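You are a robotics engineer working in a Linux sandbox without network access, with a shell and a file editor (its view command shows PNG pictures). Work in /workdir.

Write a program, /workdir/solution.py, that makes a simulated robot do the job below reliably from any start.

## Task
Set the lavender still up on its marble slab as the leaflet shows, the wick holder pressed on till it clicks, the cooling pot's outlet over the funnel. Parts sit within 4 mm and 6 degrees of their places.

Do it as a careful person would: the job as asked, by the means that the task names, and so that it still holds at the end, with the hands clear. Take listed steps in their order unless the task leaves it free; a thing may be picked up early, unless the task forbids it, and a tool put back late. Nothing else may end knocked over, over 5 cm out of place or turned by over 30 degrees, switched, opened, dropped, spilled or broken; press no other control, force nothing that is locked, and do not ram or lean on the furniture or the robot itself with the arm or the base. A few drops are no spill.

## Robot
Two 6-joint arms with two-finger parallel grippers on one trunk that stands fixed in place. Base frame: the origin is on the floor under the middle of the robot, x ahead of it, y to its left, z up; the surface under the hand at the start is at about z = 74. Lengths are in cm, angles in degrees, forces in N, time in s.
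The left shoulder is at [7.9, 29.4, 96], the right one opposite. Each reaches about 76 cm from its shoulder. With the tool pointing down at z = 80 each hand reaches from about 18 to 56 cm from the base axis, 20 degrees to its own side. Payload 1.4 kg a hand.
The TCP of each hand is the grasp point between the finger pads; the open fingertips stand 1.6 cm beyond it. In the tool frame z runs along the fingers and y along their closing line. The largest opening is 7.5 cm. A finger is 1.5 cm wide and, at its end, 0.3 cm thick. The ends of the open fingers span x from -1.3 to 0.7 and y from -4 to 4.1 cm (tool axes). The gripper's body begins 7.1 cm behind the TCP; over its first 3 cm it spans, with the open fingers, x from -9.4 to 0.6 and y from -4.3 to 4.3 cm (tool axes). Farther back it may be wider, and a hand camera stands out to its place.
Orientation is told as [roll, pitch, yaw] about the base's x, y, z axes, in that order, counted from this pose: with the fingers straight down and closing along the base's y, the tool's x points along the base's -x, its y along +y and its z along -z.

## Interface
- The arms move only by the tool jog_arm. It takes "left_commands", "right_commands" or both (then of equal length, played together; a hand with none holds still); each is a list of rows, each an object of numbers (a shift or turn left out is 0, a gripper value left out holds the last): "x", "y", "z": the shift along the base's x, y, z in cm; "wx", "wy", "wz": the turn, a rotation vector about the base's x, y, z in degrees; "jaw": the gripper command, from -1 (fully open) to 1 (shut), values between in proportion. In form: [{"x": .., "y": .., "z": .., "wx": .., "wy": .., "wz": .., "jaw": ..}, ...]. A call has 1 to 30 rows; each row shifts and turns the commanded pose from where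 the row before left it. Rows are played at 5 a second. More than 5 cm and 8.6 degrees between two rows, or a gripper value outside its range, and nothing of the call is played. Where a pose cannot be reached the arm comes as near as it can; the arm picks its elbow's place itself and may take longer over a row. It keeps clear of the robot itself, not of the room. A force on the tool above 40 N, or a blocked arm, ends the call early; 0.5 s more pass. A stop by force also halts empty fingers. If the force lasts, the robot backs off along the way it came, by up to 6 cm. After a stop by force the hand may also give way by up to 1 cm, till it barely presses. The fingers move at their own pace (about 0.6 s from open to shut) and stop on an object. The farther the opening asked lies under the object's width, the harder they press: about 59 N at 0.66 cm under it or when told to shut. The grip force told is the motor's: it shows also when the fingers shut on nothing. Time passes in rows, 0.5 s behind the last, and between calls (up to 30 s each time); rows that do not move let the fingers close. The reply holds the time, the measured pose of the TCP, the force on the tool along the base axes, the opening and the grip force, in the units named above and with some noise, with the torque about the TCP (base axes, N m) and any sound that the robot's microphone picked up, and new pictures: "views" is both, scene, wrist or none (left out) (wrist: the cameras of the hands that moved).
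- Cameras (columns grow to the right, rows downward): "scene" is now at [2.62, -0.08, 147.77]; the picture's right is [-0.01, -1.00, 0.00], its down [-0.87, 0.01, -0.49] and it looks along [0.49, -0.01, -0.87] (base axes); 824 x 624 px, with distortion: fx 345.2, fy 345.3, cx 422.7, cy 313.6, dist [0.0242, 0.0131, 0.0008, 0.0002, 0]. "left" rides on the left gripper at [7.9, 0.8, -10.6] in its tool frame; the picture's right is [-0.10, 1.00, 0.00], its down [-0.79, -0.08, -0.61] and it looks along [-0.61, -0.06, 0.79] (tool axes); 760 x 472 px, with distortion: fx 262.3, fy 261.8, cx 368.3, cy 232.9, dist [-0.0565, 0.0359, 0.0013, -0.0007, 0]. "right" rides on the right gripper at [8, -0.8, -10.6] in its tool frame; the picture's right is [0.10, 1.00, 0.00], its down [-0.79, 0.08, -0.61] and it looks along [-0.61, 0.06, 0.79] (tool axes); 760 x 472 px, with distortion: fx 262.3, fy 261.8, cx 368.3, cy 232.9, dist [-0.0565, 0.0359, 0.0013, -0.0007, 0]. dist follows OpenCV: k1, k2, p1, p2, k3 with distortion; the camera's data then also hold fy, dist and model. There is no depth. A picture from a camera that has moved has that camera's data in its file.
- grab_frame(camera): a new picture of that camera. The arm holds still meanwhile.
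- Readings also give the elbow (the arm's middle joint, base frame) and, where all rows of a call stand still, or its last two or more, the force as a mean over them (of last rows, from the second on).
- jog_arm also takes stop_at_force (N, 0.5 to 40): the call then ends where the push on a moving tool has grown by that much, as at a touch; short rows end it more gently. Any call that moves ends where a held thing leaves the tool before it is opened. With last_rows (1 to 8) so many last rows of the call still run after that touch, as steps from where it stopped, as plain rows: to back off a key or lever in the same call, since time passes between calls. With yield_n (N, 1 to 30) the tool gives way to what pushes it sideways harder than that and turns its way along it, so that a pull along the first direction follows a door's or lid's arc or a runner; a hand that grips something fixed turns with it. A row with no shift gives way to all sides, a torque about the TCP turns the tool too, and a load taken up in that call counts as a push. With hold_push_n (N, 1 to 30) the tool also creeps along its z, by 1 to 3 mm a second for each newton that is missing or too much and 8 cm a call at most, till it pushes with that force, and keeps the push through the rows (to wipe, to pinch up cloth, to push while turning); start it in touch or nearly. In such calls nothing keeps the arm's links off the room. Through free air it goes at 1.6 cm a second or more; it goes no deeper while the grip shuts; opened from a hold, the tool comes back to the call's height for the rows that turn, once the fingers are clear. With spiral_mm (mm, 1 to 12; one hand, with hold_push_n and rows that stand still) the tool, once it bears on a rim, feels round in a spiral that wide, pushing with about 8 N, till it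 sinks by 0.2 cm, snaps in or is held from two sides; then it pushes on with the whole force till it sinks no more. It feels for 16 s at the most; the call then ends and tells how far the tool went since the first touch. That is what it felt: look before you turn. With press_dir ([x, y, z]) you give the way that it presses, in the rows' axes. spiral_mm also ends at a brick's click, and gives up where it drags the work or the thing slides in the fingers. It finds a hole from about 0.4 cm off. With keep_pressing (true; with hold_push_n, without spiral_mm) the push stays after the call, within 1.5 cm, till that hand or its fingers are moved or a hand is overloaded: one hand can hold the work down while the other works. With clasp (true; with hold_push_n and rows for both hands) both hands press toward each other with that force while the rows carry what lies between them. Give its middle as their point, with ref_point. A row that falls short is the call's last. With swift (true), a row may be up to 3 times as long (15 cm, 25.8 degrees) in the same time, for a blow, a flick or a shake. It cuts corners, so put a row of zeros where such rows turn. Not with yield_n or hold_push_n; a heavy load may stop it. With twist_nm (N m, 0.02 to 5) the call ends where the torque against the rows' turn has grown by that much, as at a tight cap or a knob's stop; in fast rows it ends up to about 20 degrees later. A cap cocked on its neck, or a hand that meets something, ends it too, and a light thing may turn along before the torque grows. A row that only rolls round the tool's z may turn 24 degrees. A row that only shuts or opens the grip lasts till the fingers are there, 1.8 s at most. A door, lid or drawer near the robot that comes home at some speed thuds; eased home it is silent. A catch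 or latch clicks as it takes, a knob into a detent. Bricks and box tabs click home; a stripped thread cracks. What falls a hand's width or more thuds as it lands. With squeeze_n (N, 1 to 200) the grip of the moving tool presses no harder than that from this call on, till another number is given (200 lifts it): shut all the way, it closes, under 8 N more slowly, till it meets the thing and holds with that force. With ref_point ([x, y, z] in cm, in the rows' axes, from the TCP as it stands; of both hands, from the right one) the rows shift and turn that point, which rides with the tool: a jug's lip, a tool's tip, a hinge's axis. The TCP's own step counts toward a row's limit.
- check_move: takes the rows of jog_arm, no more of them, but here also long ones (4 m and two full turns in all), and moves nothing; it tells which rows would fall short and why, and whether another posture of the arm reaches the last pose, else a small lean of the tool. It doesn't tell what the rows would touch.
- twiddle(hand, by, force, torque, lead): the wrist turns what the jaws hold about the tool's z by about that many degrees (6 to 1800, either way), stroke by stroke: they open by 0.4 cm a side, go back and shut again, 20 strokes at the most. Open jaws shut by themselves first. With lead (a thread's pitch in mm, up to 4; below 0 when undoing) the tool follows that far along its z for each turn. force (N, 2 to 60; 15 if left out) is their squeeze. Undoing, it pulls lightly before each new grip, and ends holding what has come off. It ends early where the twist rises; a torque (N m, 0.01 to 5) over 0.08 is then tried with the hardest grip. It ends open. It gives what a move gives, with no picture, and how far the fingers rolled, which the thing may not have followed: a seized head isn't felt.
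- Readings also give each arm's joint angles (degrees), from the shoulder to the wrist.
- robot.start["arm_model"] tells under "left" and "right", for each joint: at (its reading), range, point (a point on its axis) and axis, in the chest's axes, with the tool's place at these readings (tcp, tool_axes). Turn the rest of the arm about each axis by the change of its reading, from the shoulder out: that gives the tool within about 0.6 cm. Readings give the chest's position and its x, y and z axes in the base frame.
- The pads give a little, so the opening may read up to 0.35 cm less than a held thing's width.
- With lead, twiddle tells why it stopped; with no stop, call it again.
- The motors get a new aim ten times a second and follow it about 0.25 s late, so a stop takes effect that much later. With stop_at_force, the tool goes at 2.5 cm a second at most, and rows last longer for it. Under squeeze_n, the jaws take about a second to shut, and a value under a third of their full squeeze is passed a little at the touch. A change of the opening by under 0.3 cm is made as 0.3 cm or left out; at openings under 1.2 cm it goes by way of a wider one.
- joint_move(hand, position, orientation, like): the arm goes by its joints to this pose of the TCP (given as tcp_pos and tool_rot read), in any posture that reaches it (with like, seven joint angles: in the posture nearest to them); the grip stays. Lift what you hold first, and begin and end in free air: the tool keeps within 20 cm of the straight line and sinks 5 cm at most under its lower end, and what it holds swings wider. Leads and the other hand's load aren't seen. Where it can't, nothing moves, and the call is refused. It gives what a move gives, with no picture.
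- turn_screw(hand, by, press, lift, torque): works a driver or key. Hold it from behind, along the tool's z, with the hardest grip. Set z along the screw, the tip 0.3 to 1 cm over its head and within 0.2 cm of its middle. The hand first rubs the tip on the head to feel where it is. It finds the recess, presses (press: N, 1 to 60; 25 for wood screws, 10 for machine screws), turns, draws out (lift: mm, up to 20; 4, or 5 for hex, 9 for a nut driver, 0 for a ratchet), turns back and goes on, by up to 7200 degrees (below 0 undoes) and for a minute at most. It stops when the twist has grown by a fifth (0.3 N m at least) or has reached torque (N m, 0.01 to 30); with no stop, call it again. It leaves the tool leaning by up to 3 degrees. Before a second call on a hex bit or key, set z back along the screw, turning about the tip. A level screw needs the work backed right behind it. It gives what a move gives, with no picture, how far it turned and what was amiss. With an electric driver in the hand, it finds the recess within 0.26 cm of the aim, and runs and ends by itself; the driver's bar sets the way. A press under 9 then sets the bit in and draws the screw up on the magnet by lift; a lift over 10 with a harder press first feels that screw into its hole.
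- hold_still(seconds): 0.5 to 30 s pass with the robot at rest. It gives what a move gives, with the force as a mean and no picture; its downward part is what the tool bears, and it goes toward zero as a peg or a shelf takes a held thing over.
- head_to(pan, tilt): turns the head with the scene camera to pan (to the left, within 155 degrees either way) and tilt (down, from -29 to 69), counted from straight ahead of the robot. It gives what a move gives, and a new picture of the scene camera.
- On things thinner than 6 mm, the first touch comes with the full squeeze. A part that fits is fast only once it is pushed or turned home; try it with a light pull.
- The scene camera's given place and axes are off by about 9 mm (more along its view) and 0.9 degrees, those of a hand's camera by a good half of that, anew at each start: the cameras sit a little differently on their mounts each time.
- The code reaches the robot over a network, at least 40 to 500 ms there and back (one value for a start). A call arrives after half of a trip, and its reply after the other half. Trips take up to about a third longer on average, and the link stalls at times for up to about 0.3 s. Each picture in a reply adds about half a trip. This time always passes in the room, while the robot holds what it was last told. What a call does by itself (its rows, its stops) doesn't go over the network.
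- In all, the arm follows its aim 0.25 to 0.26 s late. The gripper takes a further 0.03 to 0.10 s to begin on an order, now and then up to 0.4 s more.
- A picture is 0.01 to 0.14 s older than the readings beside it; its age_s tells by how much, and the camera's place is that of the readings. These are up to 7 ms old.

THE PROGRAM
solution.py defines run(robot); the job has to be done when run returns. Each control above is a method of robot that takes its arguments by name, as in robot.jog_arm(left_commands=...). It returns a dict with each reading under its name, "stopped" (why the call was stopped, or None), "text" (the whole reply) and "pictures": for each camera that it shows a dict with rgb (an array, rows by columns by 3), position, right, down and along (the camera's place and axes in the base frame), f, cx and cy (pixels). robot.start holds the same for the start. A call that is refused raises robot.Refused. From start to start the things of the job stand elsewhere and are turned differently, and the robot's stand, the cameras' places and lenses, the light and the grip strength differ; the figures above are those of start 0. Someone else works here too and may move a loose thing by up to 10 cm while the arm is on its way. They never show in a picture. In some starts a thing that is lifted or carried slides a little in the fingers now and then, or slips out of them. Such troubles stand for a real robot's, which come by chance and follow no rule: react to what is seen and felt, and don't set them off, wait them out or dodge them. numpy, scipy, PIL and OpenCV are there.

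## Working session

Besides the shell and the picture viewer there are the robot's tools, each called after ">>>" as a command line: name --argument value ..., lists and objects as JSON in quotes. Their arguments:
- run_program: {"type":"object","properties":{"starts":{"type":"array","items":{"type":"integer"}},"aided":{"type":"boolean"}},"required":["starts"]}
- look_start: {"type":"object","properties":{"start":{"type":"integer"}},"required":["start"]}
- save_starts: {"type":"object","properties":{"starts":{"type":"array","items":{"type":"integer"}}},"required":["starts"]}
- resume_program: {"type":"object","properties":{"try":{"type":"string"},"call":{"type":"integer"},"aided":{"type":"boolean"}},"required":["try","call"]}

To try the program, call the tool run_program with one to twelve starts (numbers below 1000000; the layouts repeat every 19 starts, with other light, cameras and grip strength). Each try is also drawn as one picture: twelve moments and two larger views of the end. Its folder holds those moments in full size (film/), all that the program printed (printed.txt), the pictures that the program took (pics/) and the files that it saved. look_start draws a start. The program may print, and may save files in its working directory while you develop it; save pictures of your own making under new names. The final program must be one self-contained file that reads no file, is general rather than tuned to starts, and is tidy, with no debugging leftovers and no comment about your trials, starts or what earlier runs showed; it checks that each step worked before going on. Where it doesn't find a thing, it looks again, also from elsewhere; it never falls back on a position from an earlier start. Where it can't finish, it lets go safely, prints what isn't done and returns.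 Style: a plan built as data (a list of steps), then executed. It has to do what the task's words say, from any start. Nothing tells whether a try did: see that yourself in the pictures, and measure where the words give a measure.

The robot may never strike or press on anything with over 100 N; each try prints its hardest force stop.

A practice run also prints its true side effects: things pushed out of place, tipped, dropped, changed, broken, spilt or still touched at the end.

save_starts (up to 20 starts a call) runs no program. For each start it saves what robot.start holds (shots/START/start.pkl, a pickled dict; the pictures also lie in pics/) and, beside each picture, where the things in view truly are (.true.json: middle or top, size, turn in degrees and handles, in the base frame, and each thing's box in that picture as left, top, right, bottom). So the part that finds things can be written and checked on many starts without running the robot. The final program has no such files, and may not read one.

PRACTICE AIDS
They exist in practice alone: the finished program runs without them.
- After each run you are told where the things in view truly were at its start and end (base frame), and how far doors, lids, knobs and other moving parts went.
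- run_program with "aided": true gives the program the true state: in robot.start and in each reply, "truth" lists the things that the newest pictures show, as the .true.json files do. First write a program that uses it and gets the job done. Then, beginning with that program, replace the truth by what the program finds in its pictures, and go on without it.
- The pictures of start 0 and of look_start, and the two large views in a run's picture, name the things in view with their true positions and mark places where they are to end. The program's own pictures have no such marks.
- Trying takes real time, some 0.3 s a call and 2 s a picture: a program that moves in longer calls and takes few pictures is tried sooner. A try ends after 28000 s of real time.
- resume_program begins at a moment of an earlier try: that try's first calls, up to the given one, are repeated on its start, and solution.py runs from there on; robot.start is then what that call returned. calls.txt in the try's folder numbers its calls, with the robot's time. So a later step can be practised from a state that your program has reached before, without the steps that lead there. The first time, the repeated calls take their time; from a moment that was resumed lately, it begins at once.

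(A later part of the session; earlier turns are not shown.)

View /workdir/pics/a.png

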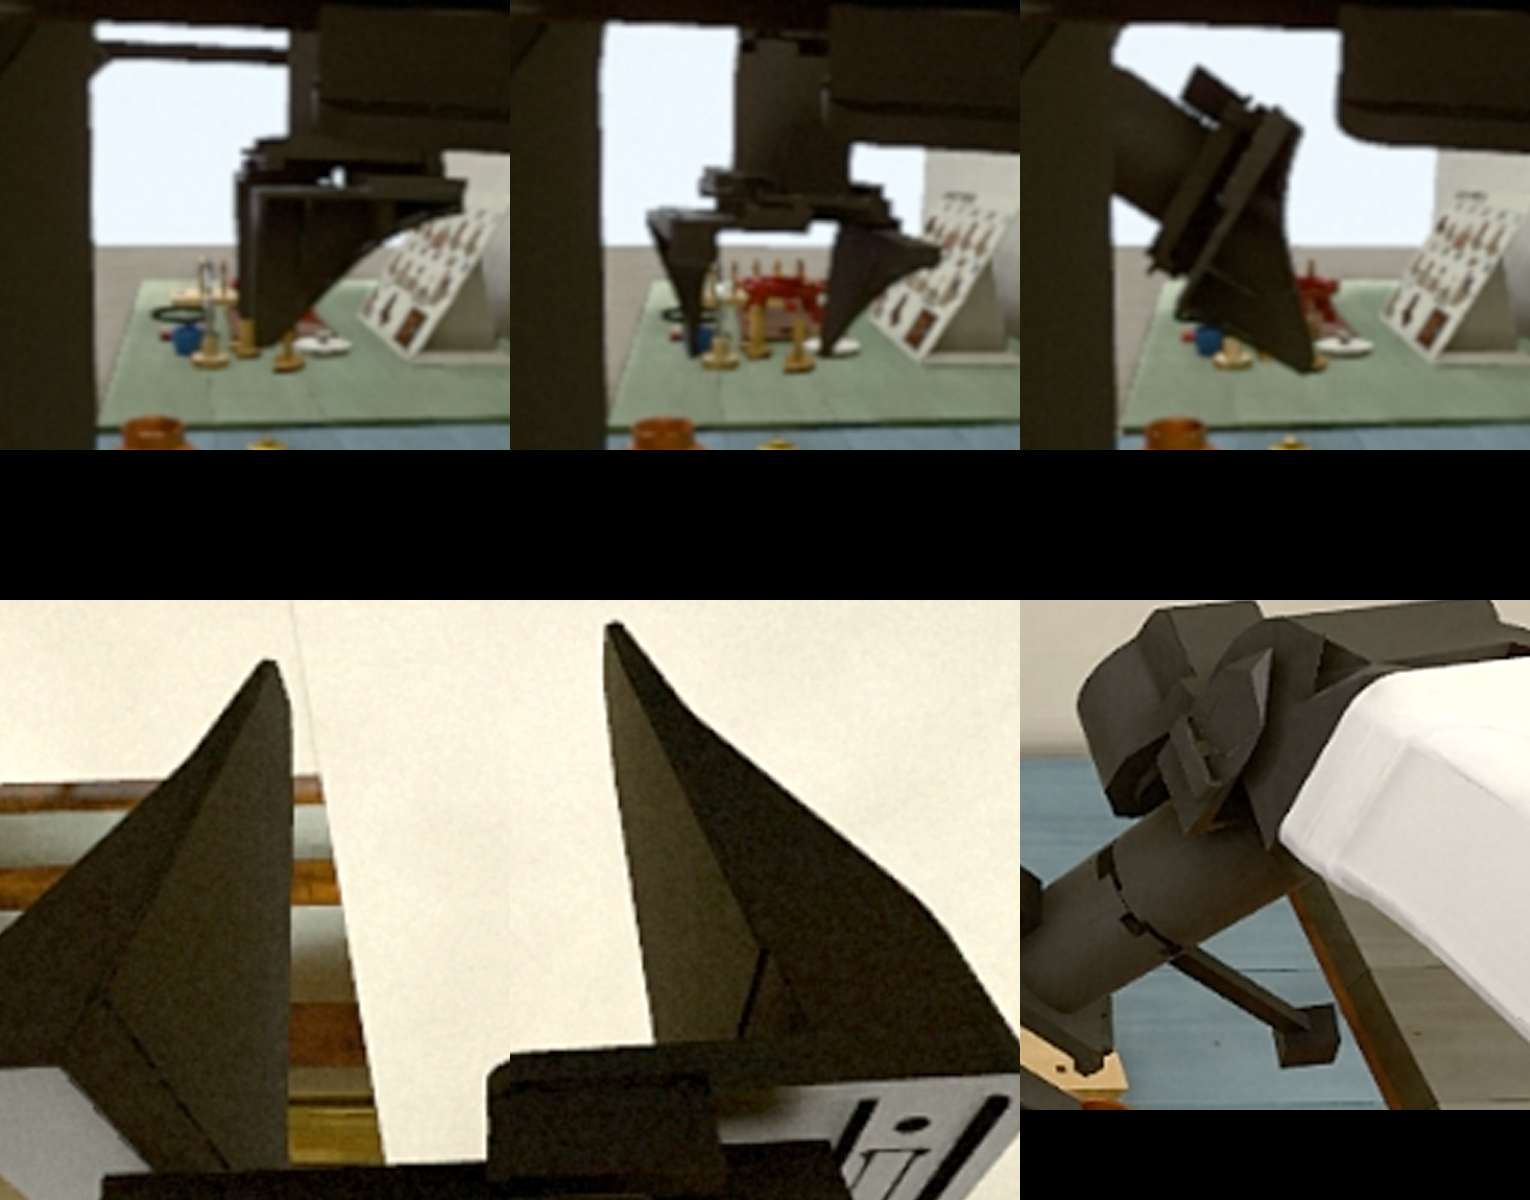

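```bash
cd /workdir; ls -la . dev runs; cat dev/lib0.py; cat dev/lib1.py
```

```text
.:
total 32
drwxr-xr-x  7 agent agent 4096 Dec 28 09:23 .
drwxr-xr-x 22 root  root  4096 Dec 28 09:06 ..
drwxr-xr-x  3 agent agent 4096 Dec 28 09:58 dev
drwxr-xr-x  2 agent agent 4096 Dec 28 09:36 pics
drwxr-xr-x 12 agent agent 4096 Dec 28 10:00 runs
drwxr-xr-x 21 agent agent 4096 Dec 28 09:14 shots
-rw-r--r--  1 agent agent 2535 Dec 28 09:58 solution.py
drwxr-xr-x  3 agent agent 4096 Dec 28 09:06 start0

dev:
total 2276
drwxr-xr-x 3 agent agent   4096 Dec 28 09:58 .
drwxr-xr-x 7 agent agent   4096 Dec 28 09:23 ..
drwxr-xr-x 2 agent agent   4096 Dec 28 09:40 __pycache__
-rw-r--r-- 1 agent agent   4516 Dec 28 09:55 bund.py
-rw-r--r-- 1 agent agent 106234 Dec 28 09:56 cal1.pkl
-rw-r--r-- 1 agent agent    825 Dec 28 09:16 kin0.py
-rw-r--r-- 1 agent agent   2202 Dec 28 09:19 lib0.py
-rw-r--r-- 1 agent agent   2983 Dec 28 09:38 lib1.py
-rw-r--r-- 1 agent agent 358848 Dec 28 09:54 mask_0_left.npy
-rw-r--r-- 1 agent agent 358848 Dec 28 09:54 mask_0_right.npy
-rw-r--r-- 1 agent agent 358848 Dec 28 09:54 mask_10_left.npy
-rw-r--r-- 1 agent agent 358848 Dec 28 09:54 mask_10_right.npy
-rw-r--r-- 1 agent agent 358848 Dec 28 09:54 mask_3_left.npy
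-rw-r--r-- 1 agent agent 358848 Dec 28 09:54 mask_3_right.npy
-rw-r--r-- 1 agent agent   1462 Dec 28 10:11 t.py
-rw-r--r-- 1 agent agent   1564 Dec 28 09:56 t2.py
-rw-r--r-- 1 agent agent    809 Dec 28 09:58 t3.py
-rw-r--r-- 1 agent agent    933 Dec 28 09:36 v1.py
-rw-r--r-- 1 agent agent   9321 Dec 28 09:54 vis0.py

runs:
total 48
drwxr-xr-x 12 agent agent 4096 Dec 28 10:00 .
drwxr-xr-x  7 agent agent 4096 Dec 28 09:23 ..
drwxr-xr-x  3 agent agent 4096 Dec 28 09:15 002_start1
drwxr-xr-x  4 agent agent 4096 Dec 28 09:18 003_start0
drwxr-xr-x  4 agent agent 4096 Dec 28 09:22 004_start4
drwxr-xr-x  4 agent agent 4096 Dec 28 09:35 005_start0
drwxr-xr-x  4 agent agent 4096 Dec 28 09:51 006_start0
drwxr-xr-x  4 agent agent 4096 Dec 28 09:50 006_start10
drwxr-xr-x  4 agent agent 4096 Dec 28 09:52 006_start3
drwxr-xr-x  4 agent agent 4096 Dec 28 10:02 007_start0
drwxr-xr-x  4 agent agent 4096 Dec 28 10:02 007_start10
drwxr-xr-x  4 agent agent 4096 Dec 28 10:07 007_start3
import numpy as np, pickle, cv2
from scipy.spatial.transform import Rotation as Rot
np.set_printoptions(precision=2,suppress=True,linewidth=160)
R0=np.diag([-1.,1,-1])
def rpy(v): return Rot.from_euler('xyz',v,degrees=True).as_matrix()@R0
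def tool(az,pitch,roll=0):
    return Rot.from_euler('ZY',[az,-pitch],degrees=True).as_matrix()@R0@Rot.from_euler('z',roll,degrees=True).as_matrix()
def ik(hand,p,R):
    s=1 if hand=='left' else -1
    W=np.asarray(p,float)-16.63*R[:,2]-4.4*R[:,0]-[6,30*s,96]
    az=np.arctan2(W[1],W[0]); Q=Rot.from_euler('z',-az).as_matrix()@R
    z=Q[:,2]; q5=np.arcsin(z[1]); phi=np.arctan2(-z[2],z[0])
    M=Rot.from_euler('YZ',[phi,q5]).as_matrix().T@Q
    q6=np.arctan2(M[1,0],-M[2,0])
    r=np.hypot(W[0],W[1])-2-7.4*np.cos(phi); h=W[2]+7.4*np.sin(phi)
    a,b=26.4,np.hypot(24.5,6); c=(r*r+h*h-a*a-b*b)/(2*a*b)
    if abs(c)>1: return None
    e=np.arccos(c); q2=np.arctan2(r,h)-np.arctan2(b*np.sin(e),a+b*np.cos(e))
    q3=e+np.arctan2(6,24.5); q4=phi-q2-(q3-np.pi/2)
    return np.degrees([-s*az,q2,q3,q4,np.pi/2+s*q5,-s*q6])
class Arm:
    def __init__(s,robot,hand):
        s.r=robot; s.h=hand; s.last=robot.start; s.cp,s.cR=s.pose(); s.verbose=True
    def pose(s): return np.array(s.last[s.h+'_tcp_pos']),rpy(s.last[s.h+'_tool_rot'])
    def go(s,p,R=None,jaw=None,step=3,dstep=7,**kw):
        if R is None: R=s.cR
        p=np.array(p,float)
        if ik(s.h,p,R) is None: print('unreachable',p); return
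        d=p-s.cp; w=Rot.from_matrix(R@s.cR.T).as_rotvec(degrees=True)
        n=int(max(1,np.ceil(np.linalg.norm(d)/step),np.ceil(np.linalg.norm(w)/dstep)))
        row=dict(zip(['x','y','z','wx','wy','wz'],map(float,np.r_[d,w]/n)))
        if jaw is not None: row['jaw']=jaw
        while n>0:
            s.last=s.r.jog_arm(**{s.h+'_commands':[row]*min(n,30)},**kw); n-=30
        s.cp,s.cR=p,R
        p1,R1=s.pose()
        if s.verbose: print(s.h,'go',np.array(p),'err',p1-p,Rot.from_matrix(R1@R.T).as_rotvec(degrees=True),'F',s.last[s.h+'_ft_force'],s.last['stopped'],'dq',ik(s.h,p1,R1)-ik(s.h,p,R),'q',ik(s.h,p,R))
        return s.last
    def snap(s,cam=None):
        s.r.hold_still(seconds=0.5)
        return s.r.grab_frame(camera=cam or s.h)
from lib0 import *
LO=np.array([-148,-88,2,-88,2,-118.]); HI=np.array([173,118,175,88,178,118.])
def chain(hand):
    s=1 if hand=='left' else -1
    P=np.array([[6,30*s,96],[8,30*s,96],[8,30*s,122.4],[32.5,30*s,128.4],[39.9,30*s,128.4],[39.9,30*s,128.4]],float)
    A=np.array([[0,0,-s],[0,1,0],[0,1,0],[0,1,0],[0,0,s],[-s,0,0]],float)
    return P,A,np.array([56.53,30*s,124.0]),np.array([[0,0,1],[0,1,0],[-1,0,0.]])
def fk(hand,q,full=False):
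    P,A,t0,Rt=chain(hand); R=np.eye(3); t=np.zeros(3); ps=[];As=[]
    for p,a,v in zip(P,A,np.radians(np.array(q)-[0,0,90,0,90,0])):
        ps.append(R@p+t); As.append(R@a)
        Q=cv2.Rodrigues(a*v)[0]; t=t+R@(p-Q@p); R=R@Q
    if full: return R@t0+t,R@Rt,np.array(ps),np.array(As)
    return R@t0+t,R@Rt
def jac(hand,q):
    p,R,ps,As=fk(hand,q,True)
    return np.vstack([np.cross(As,p-ps).T,As.T])
def ok(q,m=3): return q is not None and (q>LO+m).all() and (q<HI-m).all() and q[2]>24
class Arm:
    def __init__(s,robot,hand):
        s.r=robot; s.h=hand; s.last=robot.start; s.qc=s.q(); s.log=[]
    def pose(s): return np.array(s.last[s.h+'_tcp_pos']),rpy(s.last[s.h+'_tool_rot'])
    def q(s): return ik(s.h,*s.pose())
    def tau(s):
        J=jac(s.h,s.q()); return J[:3].T@np.array(s.last[s.h+'_ft_force'])/100+J[3:].T@np.array(s.last[s.h+'_wrist_torque'])
    def rows(s,qs,jaw=None,step=3.5,dstep=7.5):
        out=[]; q0=s.qc; p0,Ra=fk(s.h,q0)
        for q in qs:
            n=1
            while True:
                Ps=[fk(s.h,q0+(q-q0)*k/n) for k in range(n+1)]
                rs=[np.r_[b[0]-a[0],Rot.from_matrix(b[1]@a[1].T).as_rotvec(degrees=True)] for a,b in zip(Ps,Ps[1:])]
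                if max(max(np.linalg.norm(r[:3])/step,np.linalg.norm(r[3:])/dstep) for r in rs)<=1 and abs(q-q0).max()/n<10: break
                n+=1
            out+=[dict(zip(['x','y','z','wx','wy','wz'],map(float,r))) for r in rs]; q0=q
        if jaw is not None:
            for r in out: r['jaw']=jaw
        return out
    def goq(s,qs,jaw=None,step=3.5,dstep=7.5,**kw):
        qs=np.atleast_2d(qs); rows=s.rows(qs,jaw,step,dstep)
        for i in range(0,len(rows),30):
            s.last=s.r.jog_arm(**{s.h+'_commands':rows[i:i+30]},**kw)
            ex=[l for l in s.last['text'].split('\n') if not l.startswith(('left_','right_','chest','head','time','left j','right j'))]
            if ex or s.last['stopped']: print(s.h,s.last['stopped'],ex)
        s.qc=qs[-1].copy(); s.log.append((s.qc,s.last[s.h+'_joint angles'],s.q(),s.tau()))
        return s.last
    def go(s,p,R=None,line=False,**kw):
        p0,Ra=fk(s.h,s.qc)
        if R is None: R=Ra
        q=ik(s.h,p,R)
        if not ok(q): print('unreachable',p,q); return None
        if line:
            n=int(np.linalg.norm(p-p0)/2)+1
            return s.goq([ik(s.h,p0+(p-p0)*k/n,R) for k in range(1,n+1)],**kw)
        return s.goq(q,**kw)
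    def snap(s,cam=None):
        s.last=s.r.hold_still(seconds=0.5)
        return s.r.grab_frame(camera=cam or s.h)
```

```bash
cd /workdir; cat dev/vis0.py; cat dev/bund.py
```

```text
import numpy as np, cv2, pickle
from scipy.spatial.transform import Rotation as Rot
np.set_printoptions(precision=2,suppress=True,linewidth=170)
cv2.setNumThreads(1)
def rotv(v): return cv2.Rodrigues(np.asarray(v,float))[0]
def logv(R): return Rot.from_matrix(R).as_rotvec()
def pose(R=None,t=(0,0,0)):
    T=np.eye(4); T[:3,3]=t
    if R is not None: T[:3,:3]=R
    return T
def upright(x,y,z,yaw=0): return pose(rotv([0,0,yaw]),(x,y,z))
def inv(T): return pose(T[:3,:3].T,-T[:3,:3].T@T[:3,3])
def app(T,X): return X@T[:3,:3].T+T[:3,3]
def nudge(T,d): return pose(rotv(d[3:])@T[:3,:3],T[:3,3]+d[:3])
def diff(A,B): return np.r_[A[:3,3]-B[:3,3],logv(A[:3,:3]@B[:3,:3].T)]
class View:
    def __init__(s,pic):
        s.rgb=pic['rgb']; s.f=np.array([pic['f'],pic['fy']]); s.c=np.array([pic['cx'],pic['cy']]); s.k=np.array(pic['dist'])
        U,_,V=np.linalg.svd(np.array([pic['right'],pic['down'],pic['along']]).T)
        s.T0=pose(U@V,pic['position']); s.T=s.T0.copy()
        s.img=cv2.GaussianBlur(np.sqrt(s.rgb.astype(np.float32)/255+0.02),(0,0),0.7)
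        s.free=np.ones(s.rgb.shape[:2],bool)
    def lens(s,X):
        z=np.maximum(X[...,2],0.5); x=X[...,0]/z; y=X[...,1]/z; r=np.minimum(x*x+y*y,6); k1,k2,p1,p2,_=s.k
        g=1+k1*r+k2*r*r
        return np.stack([x*g+2*p1*x*y+p2*(r+2*x*x),y*g+p1*(r+2*y*y)+2*p2*x*y],-1)*s.f+s.c
    def px(s,X): return s.lens((X-s.T[:3,3])@s.T[:3,:3])
    def ray(s,uv):
        K=np.array([[s.f[0],0,s.c[0]],[0,s.f[1],s.c[1]],[0,0,1]])
        xy=cv2.undistortPointsIter(np.asarray(uv,float).reshape(-1,1,2),K,s.k,None,None,(3,30,1e-6)).reshape(-1,2)
        return np.c_[xy,np.ones(len(xy))]@s.T[:3,:3].T
    def on(s,uv,z):
        d=s.ray(uv); return s.T[:3,3]+d*((z-s.T[2,3])/d[:,2])[:,None]
    def sample(s,uv,img=None):
        return cv2.remap(s.img if img is None else img,uv[...,0].astype(np.float32),uv[...,1].astype(np.float32),cv2.INTER_LINEAR,borderMode=cv2.BORDER_REPLICATE)
    def usable(s,uv,m=3):
        h,w=s.free.shape; i=np.round(uv).astype(int)
        ok=(i[...,0]>=m)&(i[...,0]<w-m)&(i[...,1]>=m)&(i[...,1]<h-m)
        return ok&s.free[np.clip(i[...,1],0,h-1),np.clip(i[...,0],0,w-1)]
class Lathe:
    """profile: (r, z, crease weight), anticlockwise in the r-z plane (material on the left)"""
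    def __init__(s,prof,at=(0,0,0),limb=None):
        p=np.array(prof,float); s.p=p[:,:2]; s.w=p[:,2]; s.at=np.array(at,float)
        d=np.diff(s.p,axis=0); s.d=d; s.n=np.c_[d[:,1],-d[:,0]]/np.linalg.norm(d,axis=1)[:,None]
        s.limb=np.ones(len(d)) if limb is None else np.array(limb,float)
    def edges(s,C,gap):
        C=C-s.at; rho=np.hypot(C[0],C[1]); az=np.arctan2(C[1],C[0]); X=[];T=[];W=[];I=[]
        lim=(s.n[:,0]*s.p[:-1,0]+s.n[:,1]*(s.p[:-1,1]-C[2]))
        for i,((r,z),w) in enumerate(zip(s.p,s.w)):
            if r<1e-6 or w<0: continue
            m=max(12,int(2*np.pi*r/gap)); a=(np.arange(m)+.5)*2*np.pi/m
            front=[s.n[j,0]*rho*np.cos(a)>lim[j] for j in (max(i-1,0),min(i,len(s.n)-1))]
            keep=(front[0]|front[1]) if w>0 else (front[0]^front[1])
            a=a[keep]+az
            X.append(np.c_[r*np.cos(a),r*np.sin(a),np.full(len(a),z)]); T.append(np.c_[-np.sin(a),np.cos(a),0*a]); W.append(np.full(len(a),w if w>0 else 1.)); I.append(np.c_[np.full(len(a),i),0*a])
        for j,d in enumerate(s.d):
            if s.n[j,0]<=1e-6 or abs(lim[j])>=s.n[j,0]*rho or s.limb[j]<=0: continue
            m=max(1,int(round(np.linalg.norm(d)/gap))); u=(np.arange(m)+.5)/m; rz=s.p[j]+u[:,None]*d
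            for sg in (1,-1):
                a=az+sg*np.arccos(lim[j]/(s.n[j,0]*rho))
                X.append(np.c_[rz[:,0]*np.cos(a),rz[:,0]*np.sin(a),rz[:,1]]); T.append(np.tile([d[0]*np.cos(a),d[0]*np.sin(a),d[1]],(m,1))/np.linalg.norm(d)); W.append(np.full(m,s.limb[j])); I.append(np.c_[np.full(m,j),u])
        return np.vstack(X)+s.at,np.vstack(T),np.concatenate(W),np.vstack(I)
    def hides(s,X,C,skip=0.06):
        X=X-s.at; D=C-s.at-X; L=np.linalg.norm(D,axis=1)[:,None]; D=D/L
        A=(D[:,0]**2+D[:,1]**2)[:,None]; B=(X[:,0]*D[:,0]+X[:,1]*D[:,1])[:,None]; Q=(X[:,0]**2+X[:,1]**2)[:,None]
        dz=np.where(abs(s.d[:,1])<1e-4,1e-4,s.d[:,1]); k=s.d[:,0]/dz
        r0=s.p[:-1,0]+k*(X[:,2:]-s.p[:-1,1]); r1=k*D[:,2:]
        a=A-r1*r1; b=B-r0*r1; c=Q-r0*r0; disc=b*b-a*c; root=np.sqrt(np.maximum(disc,0)); hit=np.zeros(len(X),bool)
        for sg in (1,-1):
            t=(-b+sg*root)/np.where(abs(a)<1e-12,1e-12,a); u=(X[:,2:]+t*D[:,2:]-s.p[:-1,1])/dz
            hit|=((disc>1e-7)&(t>skip)&(t<L)&(u>=0)&(u<=1)).any(1)
        return hit
class Lines:
    def __init__(s,segs): s.segs=[(np.array(a,float),np.array(b,float)) for a,b in segs]
    def edges(s,C,gap):
        X=[];T=[];I=[]
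        for j,(a,b) in enumerate(s.segs):
            m=max(2,int(np.linalg.norm(b-a)/gap/2)); u=(np.arange(m)+.5)/m; X.append(a+u[:,None]*(b-a)); T.append(np.tile((b-a)/np.linalg.norm(b-a),(m,1))); I.append(np.c_[np.full(m,j),u])
        X=np.vstack(X); return X,np.vstack(T),np.ones(len(X)),np.vstack(I)
    def hides(s,X,C): return np.zeros(len(X),bool)
def outline(view,shapes,T,others=(),px=4):
    C=app(inv(T),view.T[:3,3]); gap=px*np.linalg.norm(C)/view.f[0]
    E=[sh.edges(C,gap) for sh in shapes]
    X,D,W,I=[np.concatenate(e) for e in zip(*E)]; I=np.c_[np.concatenate([np.full(len(e[0]),k) for k,e in enumerate(E)]),I]
    ok=np.ones(len(X),bool)
    for sh in shapes: ok&=~sh.hides(X,C)
    X=app(T,X); D=D@T[:3,:3].T
    for shs,To in others:
        Ti=inv(To)
        for sh in shs: ok&=~sh.hides(app(Ti,X),app(Ti,view.T[:3,3]))
    ok&=(X-view.T[:3,3])@view.T[:3,2]>3
    return X[ok],D[ok],W[ok],I[ok]
def normals(view,X,D):
    uv=view.px(X); t=view.px(X+0.01*D)-uv; t/=np.linalg.norm(t,axis=1)[:,None]+1e-12
    return uv,np.c_[t[:,1],-t[:,0]]
def scan(view,uv,n,w):
    """edge peaks along the normals: offsets and strengths"""
    s=np.arange(-2*w-3,2*w+4)*0.5; t=np.c_[-n[:,1],n[:,0]]
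    P=uv[:,None]+s[None,:,None]*n[:,None]
    c=sum(view.sample(P+k*t[:,None]) for k in (-1.2,0,1.2))/3
    g=np.linalg.norm(c[:,2:]-c[:,:-2],axis=2); l,m,r=g[:,:-2],g[:,1:-1],g[:,2:]
    peak=(m>l)&(m>=r)&view.usable(P[:,2:-2])
    return s[2:-2]+0.25*(l-r)/np.minimum(l-2*m+r,-1e-9)*peak,m*peak
def pick(off,g,at,sig):
    k=np.argmax(np.minimum(g,0.06)*np.exp(-.5*((off-at[:,None])/sig)**2),1); i=np.arange(len(k))
    return off[i,k],g[i,k]
def jacpx(view,X,n):
    uv=view.px(X)
    return np.stack([((view.px(X+1e-3*e)-uv)*n).sum(1)/1e-3 for e in np.eye(3)],1)
def shift(view,uv,n,W,reach,step=1):
    gx=cv2.Sobel(view.img,-1,1,0)/4; gy=cv2.Sobel(view.img,-1,0,1)/4
    h,w=view.free.shape; ok=view.usable(uv,-reach); uv,n,W=np.round(uv[ok]).astype(int),n[ok],W[ok]
    S=np.zeros((2*reach+1,2*reach+1),np.float32); pad=2*reach+2; b=np.round(np.arctan2(n[:,1],n[:,0])/np.pi*8).astype(int)%8
    for k in np.unique(b):
        g=np.minimum(np.linalg.norm(gx*np.float32(np.cos(k*np.pi/8))+gy*np.float32(np.sin(k*np.pi/8)),axis=2),0.12)*view.free
        g=np.pad(cv2.GaussianBlur(g,(0,0),step),pad)
        for (u,v),wt in zip(uv[b==k]+pad,W[b==k]): S+=wt*g[v-reach:v+reach+1,u-reach:u+reach+1]
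    v,u=np.unravel_index(S.argmax(),S.shape); return np.array([u-reach,v-reach]),S.max()/W.sum()
def fitcam(view,bodies,sig=(1.5,1.5,1.5,.08,.08,.08),reach=0,sched=(10,6,4,2.5,1.5,1,1)):
    T0=view.T.copy(); P=np.diag(1/np.array(sig)**2)
    def get():
        E=[outline(view,sh,T,[b for b in bodies if b[1] is not T]) for sh,T in bodies]
        return [np.concatenate(e) for e in zip(*E)]
    if reach:
        X,D,W,I=get(); uv,n=normals(view,X,D); d,sc=shift(view,uv,n,W,reach,2)
        m=uv[view.usable(uv)].mean(0); a,b=view.ray([m,m+d]); a/=np.linalg.norm(a); b/=np.linalg.norm(b)
        view.T=nudge(view.T,np.r_[0,0,0,np.cross(b,a)])
    for sg in sched:
        X,D,W,I=get(); uv,n=normals(view,X,D); ok=view.usable(uv); X,W,I,uv,n=X[ok],W[ok],I[ok],uv[ok],n[ok]
        off,g=scan(view,uv,n,int(2*sg+1)); G=jacpx(view,X,n); J=-np.c_[G,np.cross(X-view.T[:3,3],G)]; d=np.zeros(6)
        for it in range(4):
            r,st=pick(off,g,J@d,sg); e=r-J@d; w=W*np.minimum(st/0.05,1)**2/(1+(e/(sg*.5))**2)**2
            H=(J.T*w)@J/1.0+P; d=np.linalg.solve(H,(J.T*w)@r-P@diff(view.T,T0))
        view.T=nudge(view.T,d)
    return dict(X=X,n=n,tgt=uv+r[:,None]*n,w=w,e=e,I=I,H=H,good=np.mean((abs(e)<1)&(st>.02)),G=G,J=J)
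def draw(view,bodies,box=None,zoom=1,flip=True):
    im=view.rgb; h,w=im.shape[:2]; x0,y0,x1,y1=box or (0,0,w,h)
    M=np.array([[zoom,0,-x0*zoom+(zoom-1)/2],[0,zoom,-y0*zoom+(zoom-1)/2]],float)
    out=cv2.warpAffine(im,M,(int(round((x1-x0)*zoom)),int(round((y1-y0)*zoom))),flags=cv2.INTER_CUBIC)
    out=(255*np.clip(out/max(np.percentile(out,98),100),0,1)**.8).astype('uint8')
    for sh,T in bodies:
        X,D,W,I=outline(view,sh,T,[b for b in bodies if b[1] is not T],px=max(2,8/zoom))
        for u,v in view.px(X)@M[:,:2].T+M[:,2]:
            if abs(u)<1e4 and abs(v)<1e4: cv2.circle(out,(int(u*16),int(v*16)),14,(0,255,0),-1,cv2.LINE_AA,4)
    return out[::-1,::-1] if flip else out
def save(path,ims,cols):
    h=max(i.shape[0] for i in ims); w=max(i.shape[1] for i in ims); W=np.zeros((h*(-(-len(ims)//cols)),w*cols,3),'uint8')
    for k,i in enumerate(ims): W[k//cols*h:k//cols*h+i.shape[0],k%cols*w:k%cols*w+i.shape[1]]=i
    cv2.imwrite(path,W[...,::-1])
from vis0 import *
def relocate(shapes0,shapes,I,Xl):
    out=np.zeros_like(Xl)
    for k,(s0,s) in enumerate(zip(shapes0,shapes)):
        m=I[:,0]==k
        if not m.any(): continue
        j=I[m,1].astype(int); u=I[m,2:3]
        if isinstance(s,Lathe):
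            a=np.arctan2(Xl[m,1]-s0.at[1],Xl[m,0]-s0.at[0]); d=np.vstack([s.d,[0,0]]); rz=s.p[j]+u*d[j]
            out[m]=np.c_[rz[:,0]*np.cos(a),rz[:,0]*np.sin(a),rz[:,1]]+s.at
        else: out[m]=s.relocate(s0,j,u,Xl[m])
    return out
def _rl(s,s0,j,u,X):
    A=np.array([x[0] for x in s.segs]); B=np.array([x[1] for x in s.segs]); return A[j]+u*(B[j]-A[j])
Lines.relocate=_rl
class Box(Lines):
    def __init__(s,lo,hi,foot=.5):
        s.lo,s.hi=np.array(lo,float),np.array(hi,float); (x0,y0,z0),(x1,y1,z1)=lo,hi; s.foot=foot
        c=[(x0,y0),(x1,y0),(x1,y1),(x0,y1)]
        Lines.__init__(s,[((*c[i],z),(*c[(i+1)%4],z)) for z in (z1,z0) for i in range(4)])
    def edges(s,C,gap):
        X,T,W,I=Lines.edges(s,C,gap); return X,T,np.where(I[:,0]>3,s.foot,1),I
    def hides(s,X,C):
        D=C-X; D=np.where(abs(D)<1e-9,1e-9,D); a=(s.lo+.02-X)/D; b=(s.hi-.02-X)/D
        t0=np.minimum(a,b).max(1); t1=np.maximum(a,b).min(1); return (t0<t1)&(t1>0)&(t0<1)
def bundle(views,makers,params,free,sg=1.2,psig=.15,csig=(1.5,1.5,1.5,.06,.06,.06),minpx=0):
    """views: (View,{name:T}); makers: name->f(params); free: keys"""
    n=len(free); H=np.eye(n)/psig**2; b=np.zeros(n); keep=[]; P=np.diag(1/np.array(csig)**2)
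    S={k:f(params) for k,f in makers.items()}
    dS={}
    for name,f in makers.items():
        dS[name]=[(i,f({**params,k:params[k]+1e-3})) for i,k in enumerate(free) if k.startswith(name.split()[-1][:4]+'.')]
    cnt=np.zeros(n)
    for v,B in views:
        Js=[];rs=[];ws=[]
        for name,T in B.items():
            if name not in S: continue
            c=(T[:3,3]-v.T[:3,3])@v.T[:3,:3]
            if name!='slab' and (c[2]<3 or np.linalg.norm(c)>45 or not v.usable(v.px(T[:3,3][None]),-60)[0] and not(0<v.px(T[:3,3][None])[0,0]<760 and 0<v.px(T[:3,3][None])[0,1]<472)): continue
            near=[(S[o],To) for o,To in B.items() if o!=name and o in S and np.linalg.norm(To[:3,3]-T[:3,3])<22]
            X,D,W,I=outline(v,S[name],T,near)
            if not len(X): continue
            uv,nn=normals(v,X,D); ok=v.usable(uv)
            if ok.sum()<5: continue
            X,W,I,uv,nn=X[ok],W[ok],I[ok],uv[ok],nn[ok]
            off,g=scan(v,uv,nn,int(2*sg+2)); r,st=pick(off,g,np.zeros(len(X)),sg); G=jacpx(v,X,nn)
            w=W*np.minimum(st/0.05,1)**2/(1+(r/(sg*.7))**2)**2
            J=np.zeros((len(X),6+n)); J[:,:6]=-np.c_[G,np.cross(X-v.T[:3,3],G)]; Xl=app(inv(T),X)
            for i,sh in dS[name]: J[:,6+i]=((app(T,relocate(S[name],sh,I,Xl))-X)*G).sum(1)/1e-3
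            Js.append(J); rs.append(r); ws.append(w)
        if not Js: keep.append(None); continue
        J=np.vstack(Js); r=np.concatenate(rs); w=np.concatenate(ws); A=(J.T*w)@J; c=(J.T*w)@r
        v.rms=np.sqrt((w*r*r).sum()/w.sum()); v.good=np.mean(abs(r)<1); v.npts=len(r)
        Ai=np.linalg.inv(A[:6,:6]+P); c0=c[:6]-P@diff(v.T,v.T0); v.cov=Ai
        H+=A[6:,6:]-A[6:,:6]@Ai@A[:6,6:]; b+=c[6:]-A[6:,:6]@Ai@c0; keep.append((Ai,c0,A[:6,6:]))
    d=np.linalg.solve(H,b) if n else b
    for (v,B),k in zip(views,keep):
        if k: v.T=nudge(v.T,k[0]@(k[1]-k[2]@d))
    for k,x in zip(free,d): params[k]+=x
    return dict(zip(free,np.sqrt(np.diag(np.linalg.inv(H))))) if n else {}
def hough(views,T_of,rs,zs,lo=0,hi=np.pi):
    """edge evidence of circles (r,z) about a part's axis"""
    acc=np.zeros((len(zs),len(rs))); cnt=acc+1e-9
    for v,T in zip(views,T_of):
        C=app(inv(T),v.T[:3,3]); a=np.linspace(lo,hi,14); a=np.arctan2(C[1],C[0])+np.r_[a,-a]
        Z,Rr,A=np.meshgrid(zs,rs,a,indexing='ij'); X=app(T,np.stack([Rr*np.cos(A),Rr*np.sin(A),Z],-1).reshape(-1,3)); D=np.stack([-np.sin(A),np.cos(A),0*A],-1).reshape(-1,3)@T[:3,:3].T
        uv,n=normals(v,X,D); sh=(len(zs),-1,2)
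        g=np.linalg.norm(v.sample((uv+.5*n).reshape(sh))-v.sample((uv-.5*n).reshape(sh)),axis=2).reshape(Z.shape); ok=v.usable(uv).reshape(Z.shape)
        acc+=(np.minimum(g,.1)*ok).sum(2); cnt+=ok.sum(2)
    return acc/cnt
def gripmask(pics):
    m=np.percentile(np.array([p['rgb'].max(2) for p in pics]),85,axis=0); m=(m<np.percentile(m[:150],50)*.55).astype('uint8'); m[:170]=0
    n,l=cv2.connectedComponents(m); m=(l==l[430,380]).astype('uint8'); m=cv2.morphologyEx(m,cv2.MORPH_CLOSE,np.ones((9,9)))
    return cv2.dilate(m,np.ones((7,7)))==0
```

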